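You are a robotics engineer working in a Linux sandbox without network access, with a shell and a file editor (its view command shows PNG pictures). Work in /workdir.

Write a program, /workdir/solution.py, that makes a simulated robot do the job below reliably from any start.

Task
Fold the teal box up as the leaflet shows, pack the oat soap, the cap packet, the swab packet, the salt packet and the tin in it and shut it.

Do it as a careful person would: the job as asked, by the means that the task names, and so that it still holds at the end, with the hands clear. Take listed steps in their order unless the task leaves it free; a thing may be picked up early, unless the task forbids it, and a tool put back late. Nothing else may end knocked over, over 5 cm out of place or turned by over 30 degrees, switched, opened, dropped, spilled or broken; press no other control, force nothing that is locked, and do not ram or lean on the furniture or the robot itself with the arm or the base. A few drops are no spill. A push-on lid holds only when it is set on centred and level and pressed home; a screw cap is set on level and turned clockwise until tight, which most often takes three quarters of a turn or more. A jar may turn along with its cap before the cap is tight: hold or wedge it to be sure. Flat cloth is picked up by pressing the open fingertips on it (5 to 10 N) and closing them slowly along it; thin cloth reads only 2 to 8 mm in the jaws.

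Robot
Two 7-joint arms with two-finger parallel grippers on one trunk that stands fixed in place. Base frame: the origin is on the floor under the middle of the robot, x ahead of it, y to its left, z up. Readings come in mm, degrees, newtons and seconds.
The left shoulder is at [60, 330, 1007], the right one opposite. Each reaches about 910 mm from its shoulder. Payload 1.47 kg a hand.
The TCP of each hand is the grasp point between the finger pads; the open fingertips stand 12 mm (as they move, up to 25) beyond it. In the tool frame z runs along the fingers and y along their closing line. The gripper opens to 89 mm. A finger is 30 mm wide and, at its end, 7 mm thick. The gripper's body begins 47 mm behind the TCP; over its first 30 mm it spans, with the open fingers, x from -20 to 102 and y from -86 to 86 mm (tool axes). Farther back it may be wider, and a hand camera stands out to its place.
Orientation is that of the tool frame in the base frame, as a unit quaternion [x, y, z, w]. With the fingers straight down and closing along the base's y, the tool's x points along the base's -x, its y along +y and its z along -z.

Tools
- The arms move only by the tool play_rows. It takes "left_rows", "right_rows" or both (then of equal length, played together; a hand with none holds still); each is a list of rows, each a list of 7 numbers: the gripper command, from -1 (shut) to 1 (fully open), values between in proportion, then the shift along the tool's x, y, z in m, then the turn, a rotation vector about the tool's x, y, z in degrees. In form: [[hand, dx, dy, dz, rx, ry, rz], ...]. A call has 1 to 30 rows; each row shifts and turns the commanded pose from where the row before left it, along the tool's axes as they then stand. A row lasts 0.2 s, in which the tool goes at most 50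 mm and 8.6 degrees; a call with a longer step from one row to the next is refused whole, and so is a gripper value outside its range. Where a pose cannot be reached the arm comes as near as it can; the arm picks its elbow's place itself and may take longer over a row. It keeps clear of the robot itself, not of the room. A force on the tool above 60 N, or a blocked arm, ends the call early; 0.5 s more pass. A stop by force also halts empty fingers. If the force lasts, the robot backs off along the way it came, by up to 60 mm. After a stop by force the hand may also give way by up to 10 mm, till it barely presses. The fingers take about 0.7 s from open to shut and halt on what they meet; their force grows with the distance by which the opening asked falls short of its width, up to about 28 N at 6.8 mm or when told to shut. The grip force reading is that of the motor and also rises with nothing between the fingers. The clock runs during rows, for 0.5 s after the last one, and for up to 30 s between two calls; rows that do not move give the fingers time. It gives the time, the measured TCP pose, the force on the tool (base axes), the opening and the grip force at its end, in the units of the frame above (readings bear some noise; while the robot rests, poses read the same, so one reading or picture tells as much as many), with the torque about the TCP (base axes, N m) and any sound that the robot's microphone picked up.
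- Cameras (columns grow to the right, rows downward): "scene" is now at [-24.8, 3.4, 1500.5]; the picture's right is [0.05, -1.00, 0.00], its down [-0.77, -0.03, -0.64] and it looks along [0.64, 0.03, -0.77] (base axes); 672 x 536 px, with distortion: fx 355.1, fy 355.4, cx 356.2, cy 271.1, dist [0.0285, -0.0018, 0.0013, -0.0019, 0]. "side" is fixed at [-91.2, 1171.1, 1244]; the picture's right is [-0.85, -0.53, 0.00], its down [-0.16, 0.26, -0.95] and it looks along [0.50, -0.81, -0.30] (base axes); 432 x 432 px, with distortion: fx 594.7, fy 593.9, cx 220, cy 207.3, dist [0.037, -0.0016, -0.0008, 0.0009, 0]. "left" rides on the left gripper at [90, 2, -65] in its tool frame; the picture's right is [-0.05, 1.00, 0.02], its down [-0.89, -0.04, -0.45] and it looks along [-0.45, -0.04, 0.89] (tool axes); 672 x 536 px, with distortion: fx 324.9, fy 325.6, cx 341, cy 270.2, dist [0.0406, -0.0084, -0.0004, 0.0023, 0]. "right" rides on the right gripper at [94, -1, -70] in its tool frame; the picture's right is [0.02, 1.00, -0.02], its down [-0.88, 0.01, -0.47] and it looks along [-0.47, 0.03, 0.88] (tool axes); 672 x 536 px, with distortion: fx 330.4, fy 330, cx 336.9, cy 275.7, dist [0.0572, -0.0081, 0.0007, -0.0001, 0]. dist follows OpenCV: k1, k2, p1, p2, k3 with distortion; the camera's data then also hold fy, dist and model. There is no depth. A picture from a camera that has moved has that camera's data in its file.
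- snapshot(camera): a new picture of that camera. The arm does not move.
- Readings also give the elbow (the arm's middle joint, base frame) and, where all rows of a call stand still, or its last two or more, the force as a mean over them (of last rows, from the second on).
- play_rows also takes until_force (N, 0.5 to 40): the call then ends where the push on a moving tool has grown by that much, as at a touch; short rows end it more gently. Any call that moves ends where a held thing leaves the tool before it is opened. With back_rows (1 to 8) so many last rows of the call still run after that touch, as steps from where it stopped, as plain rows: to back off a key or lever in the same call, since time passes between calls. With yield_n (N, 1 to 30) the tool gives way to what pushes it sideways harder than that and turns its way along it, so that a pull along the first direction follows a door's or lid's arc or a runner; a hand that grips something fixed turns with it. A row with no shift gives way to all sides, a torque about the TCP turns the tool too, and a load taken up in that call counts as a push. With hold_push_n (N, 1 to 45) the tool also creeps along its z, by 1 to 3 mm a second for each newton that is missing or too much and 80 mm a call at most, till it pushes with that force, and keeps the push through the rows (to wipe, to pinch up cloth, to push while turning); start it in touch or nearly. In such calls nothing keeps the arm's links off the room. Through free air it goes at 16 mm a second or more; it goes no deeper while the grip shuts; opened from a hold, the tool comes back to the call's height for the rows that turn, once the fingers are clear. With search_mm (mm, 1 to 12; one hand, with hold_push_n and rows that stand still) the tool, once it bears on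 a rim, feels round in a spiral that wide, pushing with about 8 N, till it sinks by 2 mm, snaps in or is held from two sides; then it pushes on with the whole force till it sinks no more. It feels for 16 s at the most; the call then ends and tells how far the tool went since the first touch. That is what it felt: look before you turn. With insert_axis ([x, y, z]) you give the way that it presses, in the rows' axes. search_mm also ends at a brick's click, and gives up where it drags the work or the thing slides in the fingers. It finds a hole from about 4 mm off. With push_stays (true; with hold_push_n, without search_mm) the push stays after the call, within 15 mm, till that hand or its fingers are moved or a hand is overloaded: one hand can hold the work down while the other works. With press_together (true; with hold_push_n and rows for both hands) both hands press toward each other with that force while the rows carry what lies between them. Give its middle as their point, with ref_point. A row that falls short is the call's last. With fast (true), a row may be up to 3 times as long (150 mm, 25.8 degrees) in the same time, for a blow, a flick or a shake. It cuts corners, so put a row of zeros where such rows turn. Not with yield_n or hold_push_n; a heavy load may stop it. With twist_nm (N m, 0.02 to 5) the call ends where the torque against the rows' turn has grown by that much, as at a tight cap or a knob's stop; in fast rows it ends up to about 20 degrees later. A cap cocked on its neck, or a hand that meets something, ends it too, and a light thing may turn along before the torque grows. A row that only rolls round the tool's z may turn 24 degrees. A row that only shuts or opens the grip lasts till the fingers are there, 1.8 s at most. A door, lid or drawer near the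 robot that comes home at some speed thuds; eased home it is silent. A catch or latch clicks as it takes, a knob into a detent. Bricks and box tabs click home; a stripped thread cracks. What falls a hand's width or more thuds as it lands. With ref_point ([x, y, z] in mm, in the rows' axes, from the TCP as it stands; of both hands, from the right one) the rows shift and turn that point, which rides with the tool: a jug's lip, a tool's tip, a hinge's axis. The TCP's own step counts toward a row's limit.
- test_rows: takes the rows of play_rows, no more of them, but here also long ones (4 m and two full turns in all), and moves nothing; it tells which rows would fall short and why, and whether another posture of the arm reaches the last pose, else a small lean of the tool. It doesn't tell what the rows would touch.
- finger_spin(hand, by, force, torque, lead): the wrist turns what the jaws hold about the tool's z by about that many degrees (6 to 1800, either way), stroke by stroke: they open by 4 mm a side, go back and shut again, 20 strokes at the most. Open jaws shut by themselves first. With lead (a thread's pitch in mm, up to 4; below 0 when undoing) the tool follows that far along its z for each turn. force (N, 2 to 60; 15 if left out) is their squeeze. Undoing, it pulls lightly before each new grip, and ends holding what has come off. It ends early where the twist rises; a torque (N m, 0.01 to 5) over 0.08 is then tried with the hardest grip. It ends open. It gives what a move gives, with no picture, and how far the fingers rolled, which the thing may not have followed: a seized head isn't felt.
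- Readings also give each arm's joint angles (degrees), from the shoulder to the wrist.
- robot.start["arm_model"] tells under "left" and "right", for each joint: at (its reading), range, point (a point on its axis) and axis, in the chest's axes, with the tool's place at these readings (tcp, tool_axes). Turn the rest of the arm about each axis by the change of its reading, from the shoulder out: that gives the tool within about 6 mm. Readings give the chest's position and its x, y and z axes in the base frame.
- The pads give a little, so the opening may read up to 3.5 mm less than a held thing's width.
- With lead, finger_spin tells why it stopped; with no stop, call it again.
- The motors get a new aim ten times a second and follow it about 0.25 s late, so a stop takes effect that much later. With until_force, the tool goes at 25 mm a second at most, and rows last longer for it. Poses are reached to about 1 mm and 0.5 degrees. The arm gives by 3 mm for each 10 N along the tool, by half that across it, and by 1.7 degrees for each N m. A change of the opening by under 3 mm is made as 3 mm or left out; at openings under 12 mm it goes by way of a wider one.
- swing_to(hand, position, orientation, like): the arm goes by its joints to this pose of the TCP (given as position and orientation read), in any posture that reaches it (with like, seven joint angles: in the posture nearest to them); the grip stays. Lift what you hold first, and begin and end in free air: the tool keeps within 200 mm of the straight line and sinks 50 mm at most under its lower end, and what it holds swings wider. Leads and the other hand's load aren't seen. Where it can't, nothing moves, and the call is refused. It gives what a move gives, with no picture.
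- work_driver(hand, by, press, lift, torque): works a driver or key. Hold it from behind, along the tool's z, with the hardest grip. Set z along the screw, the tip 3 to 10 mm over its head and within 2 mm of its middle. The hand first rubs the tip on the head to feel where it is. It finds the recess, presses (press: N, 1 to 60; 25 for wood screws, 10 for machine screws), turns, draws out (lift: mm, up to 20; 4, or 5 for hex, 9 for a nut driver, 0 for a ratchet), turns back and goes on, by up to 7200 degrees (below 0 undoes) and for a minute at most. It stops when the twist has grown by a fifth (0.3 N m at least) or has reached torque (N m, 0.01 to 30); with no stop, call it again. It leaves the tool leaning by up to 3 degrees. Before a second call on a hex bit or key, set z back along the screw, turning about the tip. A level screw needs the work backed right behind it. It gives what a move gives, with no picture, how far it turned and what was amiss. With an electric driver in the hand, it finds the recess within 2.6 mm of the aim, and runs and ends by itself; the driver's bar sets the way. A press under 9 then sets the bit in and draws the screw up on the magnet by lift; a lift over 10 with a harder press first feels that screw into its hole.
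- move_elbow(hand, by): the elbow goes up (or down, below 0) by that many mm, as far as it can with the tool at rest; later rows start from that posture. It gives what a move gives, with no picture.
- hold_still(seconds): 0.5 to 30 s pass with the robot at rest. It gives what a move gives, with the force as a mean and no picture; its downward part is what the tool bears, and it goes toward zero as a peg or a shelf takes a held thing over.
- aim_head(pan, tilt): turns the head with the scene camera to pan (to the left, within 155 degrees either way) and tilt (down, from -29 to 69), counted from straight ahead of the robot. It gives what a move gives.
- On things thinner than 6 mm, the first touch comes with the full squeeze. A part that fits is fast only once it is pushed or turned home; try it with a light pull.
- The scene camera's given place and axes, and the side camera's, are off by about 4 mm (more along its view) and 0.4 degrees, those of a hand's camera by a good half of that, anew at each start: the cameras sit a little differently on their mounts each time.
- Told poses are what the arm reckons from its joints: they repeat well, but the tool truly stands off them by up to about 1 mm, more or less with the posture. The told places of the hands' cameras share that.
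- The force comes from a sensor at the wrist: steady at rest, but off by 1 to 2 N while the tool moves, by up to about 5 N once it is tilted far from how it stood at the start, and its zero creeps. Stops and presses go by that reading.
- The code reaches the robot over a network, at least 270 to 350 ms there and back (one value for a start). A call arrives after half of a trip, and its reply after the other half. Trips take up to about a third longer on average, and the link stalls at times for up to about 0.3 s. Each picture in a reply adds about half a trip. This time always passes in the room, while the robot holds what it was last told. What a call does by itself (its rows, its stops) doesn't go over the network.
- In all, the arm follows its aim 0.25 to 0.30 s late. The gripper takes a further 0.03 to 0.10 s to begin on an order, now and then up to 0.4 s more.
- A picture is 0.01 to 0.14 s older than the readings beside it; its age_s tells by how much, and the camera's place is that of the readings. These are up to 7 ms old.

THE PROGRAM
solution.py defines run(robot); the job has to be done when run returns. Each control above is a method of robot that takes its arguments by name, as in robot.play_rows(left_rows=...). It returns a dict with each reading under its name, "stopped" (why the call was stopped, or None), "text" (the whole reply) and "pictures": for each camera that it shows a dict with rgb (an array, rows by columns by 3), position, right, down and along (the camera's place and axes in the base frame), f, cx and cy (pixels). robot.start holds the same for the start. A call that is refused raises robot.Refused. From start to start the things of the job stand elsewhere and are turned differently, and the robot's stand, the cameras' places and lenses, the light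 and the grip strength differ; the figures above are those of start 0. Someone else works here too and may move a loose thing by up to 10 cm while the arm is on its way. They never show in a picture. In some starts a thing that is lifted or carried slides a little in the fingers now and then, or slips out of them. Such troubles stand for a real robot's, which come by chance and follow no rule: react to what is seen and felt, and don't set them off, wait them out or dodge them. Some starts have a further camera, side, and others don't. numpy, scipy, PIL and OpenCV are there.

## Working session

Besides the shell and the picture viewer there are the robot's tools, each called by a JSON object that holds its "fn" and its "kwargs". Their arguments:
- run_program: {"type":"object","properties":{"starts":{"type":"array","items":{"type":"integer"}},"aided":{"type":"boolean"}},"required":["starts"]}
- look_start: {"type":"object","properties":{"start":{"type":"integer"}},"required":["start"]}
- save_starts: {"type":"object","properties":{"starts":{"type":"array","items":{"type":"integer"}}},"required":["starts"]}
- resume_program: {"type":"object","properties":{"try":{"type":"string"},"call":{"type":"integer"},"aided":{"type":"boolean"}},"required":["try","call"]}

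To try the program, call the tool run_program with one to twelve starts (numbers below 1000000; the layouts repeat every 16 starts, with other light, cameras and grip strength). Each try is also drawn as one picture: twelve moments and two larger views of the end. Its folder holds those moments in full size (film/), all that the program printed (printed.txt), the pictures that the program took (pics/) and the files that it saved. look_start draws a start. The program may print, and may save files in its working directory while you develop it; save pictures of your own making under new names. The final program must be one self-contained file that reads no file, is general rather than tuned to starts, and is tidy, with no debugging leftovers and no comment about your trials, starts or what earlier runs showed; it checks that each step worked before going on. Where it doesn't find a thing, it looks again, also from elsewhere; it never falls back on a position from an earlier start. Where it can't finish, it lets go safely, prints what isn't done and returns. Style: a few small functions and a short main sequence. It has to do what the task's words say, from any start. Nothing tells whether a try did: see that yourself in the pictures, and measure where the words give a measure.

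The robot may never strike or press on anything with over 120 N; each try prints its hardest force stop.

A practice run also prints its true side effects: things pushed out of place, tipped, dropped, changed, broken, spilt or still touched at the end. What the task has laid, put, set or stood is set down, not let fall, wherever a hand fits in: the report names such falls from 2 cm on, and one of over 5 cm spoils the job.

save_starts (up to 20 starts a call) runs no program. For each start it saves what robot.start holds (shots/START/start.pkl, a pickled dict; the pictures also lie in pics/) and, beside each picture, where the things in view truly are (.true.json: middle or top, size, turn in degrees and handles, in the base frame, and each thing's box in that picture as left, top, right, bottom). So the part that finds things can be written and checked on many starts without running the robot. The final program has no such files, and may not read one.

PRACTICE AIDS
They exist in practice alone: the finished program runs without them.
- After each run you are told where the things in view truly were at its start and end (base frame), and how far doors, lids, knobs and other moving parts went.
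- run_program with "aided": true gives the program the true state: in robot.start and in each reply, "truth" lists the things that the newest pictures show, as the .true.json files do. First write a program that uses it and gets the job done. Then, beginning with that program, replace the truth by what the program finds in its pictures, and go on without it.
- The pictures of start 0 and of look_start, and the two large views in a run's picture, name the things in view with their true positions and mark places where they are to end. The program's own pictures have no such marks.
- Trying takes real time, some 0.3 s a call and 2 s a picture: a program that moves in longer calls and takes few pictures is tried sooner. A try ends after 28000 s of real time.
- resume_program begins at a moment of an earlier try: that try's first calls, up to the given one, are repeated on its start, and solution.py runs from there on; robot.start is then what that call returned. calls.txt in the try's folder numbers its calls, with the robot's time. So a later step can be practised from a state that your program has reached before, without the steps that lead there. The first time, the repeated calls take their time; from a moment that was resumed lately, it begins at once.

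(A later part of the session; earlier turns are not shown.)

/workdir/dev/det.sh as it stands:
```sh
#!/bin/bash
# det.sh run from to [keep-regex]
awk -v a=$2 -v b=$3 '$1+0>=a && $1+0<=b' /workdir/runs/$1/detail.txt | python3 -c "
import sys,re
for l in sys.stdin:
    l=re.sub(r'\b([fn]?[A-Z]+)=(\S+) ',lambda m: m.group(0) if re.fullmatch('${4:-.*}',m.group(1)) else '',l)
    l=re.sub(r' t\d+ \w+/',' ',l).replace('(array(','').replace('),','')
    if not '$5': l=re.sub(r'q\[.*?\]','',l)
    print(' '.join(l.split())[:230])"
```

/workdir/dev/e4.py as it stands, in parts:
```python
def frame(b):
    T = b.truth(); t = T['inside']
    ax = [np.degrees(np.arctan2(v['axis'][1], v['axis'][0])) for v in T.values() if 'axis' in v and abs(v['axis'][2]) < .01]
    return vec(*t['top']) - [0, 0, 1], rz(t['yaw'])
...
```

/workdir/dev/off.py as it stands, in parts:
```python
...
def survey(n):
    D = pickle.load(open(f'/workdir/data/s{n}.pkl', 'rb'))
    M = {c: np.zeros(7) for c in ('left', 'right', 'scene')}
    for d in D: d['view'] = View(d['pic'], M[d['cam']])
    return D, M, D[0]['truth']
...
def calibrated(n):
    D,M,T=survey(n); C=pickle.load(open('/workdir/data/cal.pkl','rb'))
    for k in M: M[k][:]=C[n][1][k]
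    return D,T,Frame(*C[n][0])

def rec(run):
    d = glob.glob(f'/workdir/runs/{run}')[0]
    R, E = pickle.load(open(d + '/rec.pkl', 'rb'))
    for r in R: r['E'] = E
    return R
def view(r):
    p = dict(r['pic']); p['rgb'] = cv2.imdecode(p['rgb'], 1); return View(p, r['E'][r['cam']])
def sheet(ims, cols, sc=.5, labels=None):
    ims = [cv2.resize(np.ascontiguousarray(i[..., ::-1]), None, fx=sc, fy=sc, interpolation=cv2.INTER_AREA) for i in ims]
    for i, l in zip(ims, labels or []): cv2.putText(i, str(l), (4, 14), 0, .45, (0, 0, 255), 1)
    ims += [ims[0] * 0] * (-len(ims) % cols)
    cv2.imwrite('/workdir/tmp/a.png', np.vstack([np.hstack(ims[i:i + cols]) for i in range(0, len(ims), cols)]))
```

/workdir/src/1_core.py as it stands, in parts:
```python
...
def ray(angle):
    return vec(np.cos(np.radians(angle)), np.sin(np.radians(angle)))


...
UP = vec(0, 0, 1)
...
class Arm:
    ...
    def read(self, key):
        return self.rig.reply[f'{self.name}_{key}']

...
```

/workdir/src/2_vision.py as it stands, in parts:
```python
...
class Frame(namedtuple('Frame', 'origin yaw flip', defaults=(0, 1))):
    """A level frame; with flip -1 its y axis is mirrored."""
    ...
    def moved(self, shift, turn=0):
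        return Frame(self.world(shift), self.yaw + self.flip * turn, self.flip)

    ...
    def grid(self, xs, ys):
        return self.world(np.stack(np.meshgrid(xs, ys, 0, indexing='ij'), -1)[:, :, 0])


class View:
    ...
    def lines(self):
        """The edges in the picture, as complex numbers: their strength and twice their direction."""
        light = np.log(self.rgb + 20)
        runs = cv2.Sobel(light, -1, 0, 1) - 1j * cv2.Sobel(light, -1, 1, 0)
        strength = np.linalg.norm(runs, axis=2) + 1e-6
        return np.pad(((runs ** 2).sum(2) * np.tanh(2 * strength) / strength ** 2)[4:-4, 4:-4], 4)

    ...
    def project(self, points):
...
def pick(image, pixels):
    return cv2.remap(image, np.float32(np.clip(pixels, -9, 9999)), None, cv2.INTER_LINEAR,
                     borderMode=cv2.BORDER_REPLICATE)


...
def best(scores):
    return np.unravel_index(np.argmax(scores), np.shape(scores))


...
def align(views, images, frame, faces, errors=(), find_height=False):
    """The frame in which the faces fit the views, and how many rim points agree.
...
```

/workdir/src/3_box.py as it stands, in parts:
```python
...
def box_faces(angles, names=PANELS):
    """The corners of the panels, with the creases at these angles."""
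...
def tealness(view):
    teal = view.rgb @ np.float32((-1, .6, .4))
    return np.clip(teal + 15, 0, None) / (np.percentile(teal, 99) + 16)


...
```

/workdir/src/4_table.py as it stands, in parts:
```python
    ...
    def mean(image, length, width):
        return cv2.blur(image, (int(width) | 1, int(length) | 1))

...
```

```bash
cd /workdir && dev/det.sh 069_start14 0 999 'FW|WT|IW|nFE|fFE' | sed 's/\[ 0.[45], .*//'
```

```text
267 bear R [ 0.8 -91.5 60.7] F[ 1.4 -3.2 6.8] g0 fFE=92 FW=91 WT=18 IW=58 nFE=96 
268 bear R [ 0.7 -89.2 57.7] F[ 3.3 -4.7 11.2] g0 fFE=95 FW=91 WT=42 IW=47 nFE=107 
269 bear R [ 1. -88.6 57.2] F[ -2.7 -11.9 26.1] g0 fFE=96 FW=91 WT=48 IW=41 nFE=113 
270 bear R [ 1. -88.2 56.8] F[-0.6 -8.8 29.5] g0 fFE=96 FW=91 WT=53 IW=37 nFE=113 
271 _run_code R [ 1. -87.7 56.4] F[-0.1 -7.9 28.2] g0 fFE=97 FW=91 WT=61 IW=29 nFE=110 
272 _run_code R [ 0.9 -87.3 55.9] F[ 0.7 -6.8 26. ] g0 fFE=97 FW=91 WT=69 IW=23 nFE=106 
273 bear R [ 0.9 -87. 55.4] F[ -1.3 -12.8 36.3] g0 fFE=98 FW=91 WT=75 IW=16 nFE=105 [ 0.3, 2.3, -0.3] -0.0, 0)
274 bear R [ 1. -86.7 54.9] F[ 0.5 -10.8 35.7] g0 fFE=98 FW=91 WT=80 IW=11 nFE=103 [ 0.3, 2.3, -0.3] -0.0, 0)
275 bear R [ 1. -86.6 54.6] F[ 0.5 -10.7 35.1] g0 fFE=98 FW=91 WT=85 IW=10 nFE=103 [ 0.3, 2.3, -0.3] -0.0, 0)
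276 bear R [ 1.1 -86.5 54.4] F[ -0.4 -11.4 37.7] g0 fFE=98 FW=91 WT=87 IW=8 nFE=104 [ 0.3, 2.3, -0.3] -0.0, 0)
277 bear R [ 1. -86.4 54.4] F[ 1.4 -11.3 36.9] g0 fFE=98 FW=91 WT=88 IW=8 nFE=104 [ 0.3, 2.3, -0.3] -0.0, 0)
278 bear R [ 1. -86.6 54.2] F[ -1.4 -11.8 40.6] g0 fFE=98 FW=91 WT=89 IW=7 nFE=104 [ 0.3, 2.3, -0.3] -0.0, 0)
279 bear R [ 1. -86.6 54.2] F[ -0.5 -11.5 38.1] g0 fFE=98 FW=91 WT=90 IW=7 nFE=103 [ 0.3, 2.3, -0.3] -0.0, 0)
280 bear R [ 0.9 -86.5 54.1] F[ 1.3 -10.9 37.2] g0 fFE=98 FW=91 WT=90 IW=7 nFE=103 [ 0.3, 2.3, -0.3] -0.0, 0)
283 lift R [ -1.6 -91. 126.4] F[-0.4 -0.4 0.1] g0 FW=52 WT=53 IW=23 nFE=91 [ 0.3, 2.3, -0.3] -0.0, 0)
284 visit R [ -0.5 -99.9 117.5] F[-0.5 -0.7 0.6] g80 fFE=87 FW=52 WT=53 IW=23 [ 0.3, 2.3, -0.3] -0.0, 0)
285 feel_to R [ -0.4 -99.9 44.4] F[-0.3 -0.4 1. ] g80 fFE=87 FW=52 WT=53 IW=23 nFE=91 [ 0.3, 2.3, -0.3] -0.0, 0)
286 _run_code R [ -0.1 -76. 18.3] F[0.5 0.6 1.9] g30 fFE=90 FW=88 WT=76 IW=72 nFE=90 [ 0.3, 2.3, -0.3] -0.0, 0)
287 _run_code R [ 0.3 -77.8 6. ] F[-0.3 0.6 0.4] g24 fFE=90 FW=89 WT=92 IW=70 nFE=90 [ 0.3, 2.3, -0.3] -0.0, 0)
[288 t646] forked 0 fFE=90 FW=89 WT=92 IW=70 nFE=90 nBE=89
289 _run_code R [ 0.3 -82. 9.4] F[-0.3 2.5 -0.7] g25 fFE=90 FW=89 WT=92 IW=73 nFE=90 [ 0.3, 2.3, -0.3] -0.0, 0)
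290 _run_code R [ 0.4 -83.7 12.8] F[-0.8 8. -0.3] g26 fFE=90 FW=89 WT=92 IW=74 nFE=90 [ 0.3, 2.3, -0.3] -0.0, 0)
291 _run_code R [ 0.1 -86. 16.7] F[-0.7 12.9 0.4] g27 fFE=90 FW=89 WT=90 IW=76 nFE=90 [ 0.3, 2.3, -0.3] -0.0, 0)
292 _run_code R [ 0.5 -89.2 19.5] F[ 0.3 18.7 -6.8] g27 fFE=90 FW=89 WT=84 IW=85 nFE=90 
293 _run_code R [ 0.3 -83.3 20.2] F[-1.2 9.4 0.6] g12 fFE=90 FW=89 WT=79 IW=93 nFE=90 
[294 t655] shut 0 fFE=90 FW=89 WT=78 IW=94 nFE=90 nBE=89
295 bear R [ 0.4 -83.6 20.1] F[ 0.8 -4.2 16.2] g10 fFE=90 FW=90 WT=74 IW=100 nFE=90 
[296 t657] 20 0 fFE=90 FW=90 WT=74 IW=100 nFE=90 nBE=89
297 bear R [ 0.7 -85.1 19.6] F[-1.9 -2.6 32.8] g7 fFE=90 FW=90 WT=72 IW=107 nFE=90 
[298 t660] 35 0 fFE=90 FW=90 WT=72 IW=107 nFE=90 nBE=89
299 _run_code R [ 0.6 -85.7 19.4] F[ 1.1 -0.2 4.2] g6 fFE=90 FW=90 WT=74 IW=107 nFE=90 
300 _run_code R [ 0.4 -85.8 19.6] F[-0.5 -0.4 0.1] g30 fFE=90 FW=90 WT=73 IW=106 nFE=90 
[301 t665] opened 0 fFE=90 FW=90 WT=73 IW=106 nFE=90 nBE=89
302 lift R [ -1.5 -85.8 109.2] F[ 0. -0.4 0.4] g30 FW=90 WT=73 IW=106 nFE=90 
303 visit R [ 0.2 -87.4 78.4] F[-0.2 -0.5 0.3] g0 fFE=90 FW=90 WT=73 IW=106 nFE=90 
304 feel_to R [ 0.3 -87.4 59.4] F[ 0.1 -0.3 0.6] g0 fFE=90 FW=90 WT=73 IW=106 nFE=90 
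305 bear R [ -1.1 -87.8 55.7] F[-2.9 -1.6 14.4] g0 fFE=90 FW=90 WT=73 IW=106 nFE=90 
306 bear R [ -1.1 -87.8 55.6] F[-0.7 -1. 20.8] g0 fFE=90 FW=90 WT=73 IW=106 nFE=90 [ 1.5, 0.4, -0.3] -0.0, 0)
[307 t676] pressed 0 fFE=90 FW=90 WT=73 IW=106 nFE=90 nBE=89
308 lift R [ -3. -90. 118.5] F[-0.3 -0.2 0.7] g0 FW=90 WT=73 IW=106 nFE=90 [ 1.5, 0.4, -0.3] -0.0, 0)
[308 t679] END fFE=90 FW=90 WT=73 IW=106 nFE=90 nBE=89
```

```bash
cd /workdir && for r in 061_start12 062_start1; do echo == $r; grep -nE 'crease_wall|roll_front|/bear' runs/$r/detail.txt | grep -E 'FW=(8|9)' | sed 's/^[0-9]*://; s/q\[[^]]*\]//; s/(array.*//; s/[fn]B\?[SE]=[-0-9]* //g' | head -22 | cut -c1-150; done; ls runs | grep 062
```

```text
== 061_start12
234 t515 fold_front/roll_front R [ -1.1 -76.8 20.1] F[ 0.7 0.5 -0.1] g28  fFE=90 FW=88 WT=71 IW=80 nFE=90 
235 t518 fold_front/roll_front R [ -0.7 -81.1 12. ] F[-0.6 2.7 3.6] g16  fFE=90 FW=89 WT=84 IW=85 nFE=90 
236 t520 fold_front/roll_front R [ -0.4 -85.2 12.3] F[-0.9 3.6 4.8] g6  fFE=90 FW=90 WT=74 IW=106 nFE=90 
237 t522 fold_front/roll_front R [ -1.5 -75.5 11.1] F[ 0.2 -0.2 0. ] g30  fFE=90 FW=90 WT=78 IW=101 nFE=90 
238 t524 roll_front/lift R [ -0.9 -75.1 110.1] F[ 0.2 -0. 0.6] g30  FW=90 WT=78 IW=101 nFE=90 
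== 062_start1
237 t488 fold_front/roll_front R [ 0.3 -77.1 21.3] F[0.3 0.9 0.4] g28  fFE=90 FW=88 WT=82 IW=67 nFE=90 
238 t491 fold_front/roll_front R [ 1. -79.3 14.9] F[-0.7 3.3 5.9] g16  fFE=90 FW=89 WT=92 IW=73 nFE=90 
239 t493 fold_front/roll_front R [ 1.4 -84.8 14.7] F[-0. 3.6 5.1] g6  fFE=90 FW=90 WT=75 IW=105 nFE=90 
240 t495 fold_front/roll_front R [ 0.1 -74.6 12.3] F[-0.1 -0.3 0.3] g30  fFE=90 FW=90 WT=80 IW=99 nFE=90 
241 t497 roll_front/lift R [ -0.3 -74.5 111.2] F[-0. 0.1 0.1] g30  FW=90 WT=80 IW=99 nFE=90 
062_start0
062_start1
062_start10
062_start13
062_start14
062_start3
062_start6
062_start7
```

```bash
cd /workdir
cat > tmp/v2.py <<'E'
exec(open('/workdir/dev/off.py').read())
from multiprocessing import Pool
def stray(views,frame,faces):
    out=[]
    for v in views:
        cover=v.cover(map(frame.world,faces)); teal=tealness(v)>.6
        d=cv2.distanceTransform(np.uint8(cover==0),cv2.DIST_L2,3)
        out.append(((teal&(d>3)&(d<12)).sum(), (teal&(cv2.distanceTransform(np.uint8(cover>0),cv2.DIST_L2,3)<9)&(cover>0)).sum()))
    a,b=np.sum(out,0); return a/(b+1)
def job(run):
    R=rec(run); rng=np.random.default_rng(1); out=[]
    for i,r in enumerate(R):
        if r['cam']=='scene' and 'locate' in r['who'] and i+2<len(R):
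            views=[view(x) for x in R[i:i+3]]; ims=[*map(tealness,views)]
            f=Frame(*r['box'][0]); faces=box_faces(r['box'][1])
            g,n=align(views,ims,f,faces); s=f"{run} {r['n']} ok {n} {stray(views,g,faces):.2f} |"
            for k in range(5):
                d=rng.uniform(15,90); h,m=align(views,ims,f.moved((*d*ray(rng.choice([90,-90,rng.uniform(0,360)])),0),rng.uniform(-3,3)),faces)
                e=np.linalg.norm(h.origin-g.origin)
                s+=f" {e:.0f}:{m}/{stray(views,h,faces):.2f}" if e>3 else f' ({d:.0f})'
            out.append(s)
    return out
cv2.setNumThreads(1)
with Pool(6) as p:
    for o in p.map(job,['063_start0','063_start3','063_start6','063_start10','063_start14','062_start1']): print('\n'.join(o))
E
nproc; time OMP_NUM_THREADS=1 python3 tmp/v2.py
```

```text
2multiprocessing.pool.RemoteTraceback: 
"""
Traceback (most recent call last):
  File "/workdir/tmp/v2.py", line 15, in job
    f=Frame(*r['box'][0]); faces=box_faces(r['box'][1])
             ~^^^^^^^
KeyError: 'box'
"""

The above exception was the direct cause of the following exception:

Traceback (most recent call last):
  File "/workdir/tmp/v2.py", line 25, in <module>
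    for o in p.map(job,['063_start0','063_start3','063_start6','063_start10','063_start14','062_start1']): print('\n'.join(o))
             ~~~~~^^^^^^^^^^^^^^^^^^^^^^^^^^^^^^^^^^^^^^^^^^^^^^^^^^^^^^^^^^^^^^^^^^^^^^^^^^^^^^^^^^^^^^^
KeyError: 'box'

real	0m25.976s
user	0m49.726s
sys	0m0.724s
```

```bash
cd /workdir && sed -i "s/,'062_start1'//; s/Pool(6)/Pool(2)/" tmp/v2.py && time OMP_NUM_THREADS=1 python3 tmp/v2.py | sed 's/063_start//'
```

```text
0 92 ok 788 0.00 | (53) (38) (46) (55) (38)
0 101 ok 634 0.01 | (30) (36) 63:90/0.54 (27) 40:272/0.21
0 111 ok 333 0.01 | 81:15/0.47 (20) 53:142/0.29 41:150/0.24 58:62/0.39
0 128 ok 831 0.00 | 76:29/0.58 72:74/0.47 28:125/0.36 69:73/0.47 29:334/0.26
0 144 ok 820 0.00 | (26) 34:199/0.39 70:208/0.53 (33) 64:83/0.58
0 152 ok 518 0.01 | (43) (28) (47) (44) 48:172/0.08
0 163 ok 400 0.08 | (41) (33) (34) (43) (49)
0 200 ok 622 0.00 | 37:170/0.51 (23) (38) 72:108/0.67 52:92/0.56
0 244 ok 456 0.00 | (21) 14:258/0.24 86:78/0.89 14:259/0.24 (24)
3 105 ok 718 0.00 | (53) (38) (46) (55) (38)
3 113 ok 587 0.02 | (30) (36) 54:123/0.57 (27) 20:334/0.13
3 124 ok 389 0.01 | 69:46/0.20 (20) 23:208/0.12 27:187/0.14 65:30/0.49
3 141 ok 762 0.00 | 47:99/0.57 69:73/0.50 36:157/0.44 59:55/0.61 (63)
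3 157 ok 773 0.00 | (26) 31:195/0.36 47:235/0.36 (33) 56:100/0.45
3 166 ok 541 0.02 | (43) (28) (47) (44) 48:222/0.51
3 178 ok 428 0.05 | (41) (33) (34) (43) (49)
6 94 ok 775 0.00 | (53) (38) (46) (55) (38)
6 102 ok 625 0.00 | (30) (36) 55:123/0.52 (27) (62)
6 114 ok 266 0.02 | 78:25/0.28 (20) 48:92/0.28 46:93/0.28 64:23/0.50
10 118 ok 624 0.00 | (53) (38) (46) (55) (38)
10 128 ok 508 0.01 | (30) (36) 17:137/0.31 (27) 30:192/0.11
10 138 ok 352 0.00 | 75:60/0.14 (20) 39:135/0.18 (53) 76:35/0.47
10 155 ok 695 0.00 | 52:62/0.54 74:30/0.59 26:193/0.31 57:110/0.44 17:331/0.21
10 171 ok 745 0.00 | (26) (59) 60:203/0.44 (33) 45:184/0.55
10 180 ok 488 0.09 | (43) (28) (47) (44) (80)
10 192 ok 445 0.07 | (41) (33) (34) (43) (49)
10 229 ok 574 0.03 | 29:119/0.62 (23) (38) 46:202/0.40 75:49/0.70
14 94 ok 846 0.00 | (53) (38) (46) (55) (38)
14 103 ok 664 0.00 | (30) (36) 59:105/0.60 (27) 52:297/0.19
14 115 ok 368 0.01 | 68:26/0.39 (20) 52:157/0.24 45:158/0.23 (76)
14 132 ok 933 0.00 | 48:116/0.56 70:106/0.50 27:127/0.35 64:59/0.50 20:396/0.21
14 148 ok 949 0.00 | (26) 30:222/0.36 57:236/0.47 (33) 30:220/0.34
14 156 ok 506 0.00 | (43) (28) (47) (44) 46:198/0.11
14 167 ok 399 0.00 | (41) (33) (34) (43) (49)
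14 203 ok 680 0.05 | 43:102/0.55 (23) (38) 83:139/0.73 76:92/0.60
14 247 ok 471 0.00 | (21) (53) 75:62/0.76 (45) (24)
real	0m24.693s
user	0m46.283s
sys	0m0.267s
```

```bash
cd /workdir && cat > tmp/v3.py <<'E'
exec(open('/workdir/dev/off.py').read())
from multiprocessing import Pool
TAB=pickle.load(open('/workdir/data/tab.pkl','rb'))
def maps(scene, close_views, height):
    depths, along = np.arange(210, 650.), np.arange(-560, 560, 10)
    out=[]
    for view in (scene,*close_views):
        L=view.lines()*(cv2.dilate(tealness(view), np.ones((7, 7))) < .5)
        im=np.dstack([L.real,L.imag,abs(L)]).astype(np.float32); A=[];B=[]
        for yaw in np.arange(-16,16,.25):
            px=view.project(Frame(height*UP,yaw).grid(depths,along)); s=pick(im,px)
            run=np.exp(2j*np.angle(np.gradient(px,axis=1)@(1,1j)))
            A.append(s[...,2].mean(1)); B.append(((s[...,0]+1j*s[...,1])/run).real.mean(1))
        out.append((A,B))
    return np.array(out,np.float32)
def job(n):
    D,T,fr=calibrated(n)
    sc=[d for d in D if d['cam']=='scene'][-1]['view']
    return maps(sc,[D[i]['view'] for i in (1,2,5,6)],fr.origin[2]-.8)
cv2.setNumThreads(1)
print(TAB[0]); print([d['cam'] for d in survey(0)[0]])
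with Pool(2) as p: pickle.dump(p.map(job,range(16)),open('tmp/tm.pkl','wb'))
E
time OMP_NUM_THREADS=1 python3 tmp/v3.py
```

```text
((array([341.9,  -7.5, 743.2]), np.float64(-1.25), 1), [np.int64(-574), np.int64(774)], (array([813.4,  57.3, 743.2]), np.float64(-1.5), 1))
['scene', 'left', 'left', 'left', 'left', 'right', 'right', 'right', 'right', 'right']
real	0m35.303s
user	1m8.157s
sys	0m0.896s
```

```bash
cd /workdir && cat > tmp/v4.py <<'E'
import pickle,numpy as np
M=pickle.load(open('tmp/tm.pkl','rb')); TAB=pickle.load(open('/workdir/data/tab.pkl','rb'))
depths=np.arange(210,650.); yaws=np.arange(-16,16,.25)
P=lambda x:np.maximum(x,0)
F={'abs':lambda m:m[0,0]*m[1:,0].mean(0),'abs+.1':lambda m:m[0,0]*(m[1:,0].mean(0)+.1),'or':lambda m:P(m[0,1])*P(m[1:,1].mean(0)),'or+.03':lambda m:P(m[0,1])*(P(m[1:,1].mean(0))+.03),'or+.1':lambda m:P(m[0,1])*(P(m[1:,1].mean(0))+.1),'scene':lambda m:m[0,1]}
print(list(F))
for n,m in enumerate(M):
    d0=np.linalg.norm(TAB[n][0][0][:2]); s=f'{n:2d} {d0:.0f} '
    for k,f in F.items():
        S=f(m); i,j=np.unravel_index(S.argmax(),S.shape); near=abs(depths-d0)<12
        s+=f'| {depths[j]-d0:4.0f} {yaws[i]-TAB[n][0][1]:5.1f} x{S[:,near].max()/S[:,~near].max():.1f} '
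    print(s)
E
python3 tmp/v4.py
```

```text
['abs', 'abs+.1', 'or', 'or+.03', 'or+.1', 'scene']
 0 342 |    0   0.0 x2.4 |    0   0.0 x2.0 |    0   0.0 x10.6 |    0   0.0 x8.0 |    0   0.0 x4.5 |  -13   0.0 x1.0 
 1 417 |    0   0.0 x2.7 |    0   0.0 x2.1 |    0   0.0 x9.6 |    0   0.0 x7.1 |    0   0.0 x4.6 |   -3  -0.2 x1.0 
 2 383 |    0   0.0 x1.9 |    0   0.0 x2.0 |    0   0.0 x5.9 |    0   0.0 x4.7 |    0   0.0 x3.4 |   -2   0.0 x1.0 
 3 281 |    0   0.0 x2.2 |    0   0.0 x1.9 |    0   0.0 x6.1 |    0   0.0 x4.9 |    0   0.0 x3.6 |   -2  -0.2 x1.0 
 4 415 |    0   0.0 x2.3 |    0   0.0 x2.0 |    0   0.0 x10.6 |    0   0.0 x7.2 |    0   0.0 x4.5 |   -4   0.0 x1.1 
 5 315 |    0   0.0 x3.1 |    0   0.0 x2.6 |    0   0.0 x9.5 |    0   0.0 x7.4 |    0   0.0 x5.2 |   -1   0.0 x1.1 
 6 285 |  327 -14.8 x1.0 |    0   0.0 x1.1 |    0   0.0 x1.4 |    0   0.0 x1.4 |    0   0.0 x1.4 |    0   0.0 x1.2 
 7 374 |    0   0.0 x2.7 |    0   0.0 x2.1 |    0   0.0 x12.9 |    0   0.0 x9.5 |    0   0.0 x4.6 |   -4   0.2 x1.2 
 8 373 |    0   0.0 x2.6 |    0   0.0 x2.2 |    0   0.0 x7.9 |    0   0.0 x6.2 |    0   0.0 x4.3 |   -4   0.0 x1.0 
 9 319 |    0   0.0 x2.3 |    0   0.0 x2.1 |    0   0.0 x8.4 |    0   0.0 x6.9 |    0   0.0 x4.4 |   -3  -0.2 x1.1 
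10 455 |    0   0.0 x2.3 |    0   0.0 x1.8 |    0   0.0 x4.3 |    0   0.0 x3.5 |    0   0.0 x2.6 |   -4   0.0 x1.0 
11 437 |   -0  -0.2 x2.9 |   -0  -0.2 x2.4 |   -0  -0.2 x7.5 |   -0  -0.2 x6.1 |   -0  -0.2 x4.3 |   -3  -0.2 x1.1 
12 326 |    0  -0.2 x1.7 |    0  -0.2 x1.7 |    0  -0.2 x5.4 |    0  -0.2 x4.3 |    0  -0.2 x3.1 |   -2  -0.2 x1.1 
13 283 |    0   0.0 x2.1 |    0   0.0 x1.8 |    0  -0.2 x5.7 |    0  -0.2 x4.5 |    0  -0.2 x3.2 |   -6   0.8 x1.0 
14 306 |    0   0.0 x2.4 |    0   0.0 x2.0 |    1   0.0 x8.7 |    1   0.0 x6.5 |    1   0.0 x4.2 |   -2   0.0 x1.0 
15 371 |   -0   0.0 x2.3 |   -0   0.0 x2.0 |   -0   0.0 x6.0 |   -0   0.0 x5.0 |   -0   0.0 x3.6 |   -3   0.0 x1.0 
```

```bash
cd /workdir && cat > tmp/v5.py <<'E'
exec(open('/workdir/dev/off.py').read())
M=pickle.load(open('tmp/tm.pkl','rb')); m=M[6]; depths=np.arange(210,650.); yaws=np.arange(-16,16,.25)
P=lambda x:np.maximum(x,0)
S=P(m[0,1])*(P(m[1:,1].mean(0))+.03)
for k in range(4):
    i,j=best(S); print(depths[j],yaws[i],round(S[i,j],3),np.round(m[:,1,i,j]*100)); S[:,max(0,j-10):j+10]=0
R=rec('063_start6'); sheet([view(r).picture['rgb'] for r in R[1:7]],3,.55)
E
python3 tmp/v5.py
```

```text
285.0 -1.25 0.18 [61. 26. 31. 31. 18.]
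612.0 -16.0 0.13 [40. 26. 36. 36. 18.]
622.0 -14.5 0.065 [33. 12. 24. 22.  7.]
274.0 -2.75 0.04 [39. -1. 13. 18. -1.]
```

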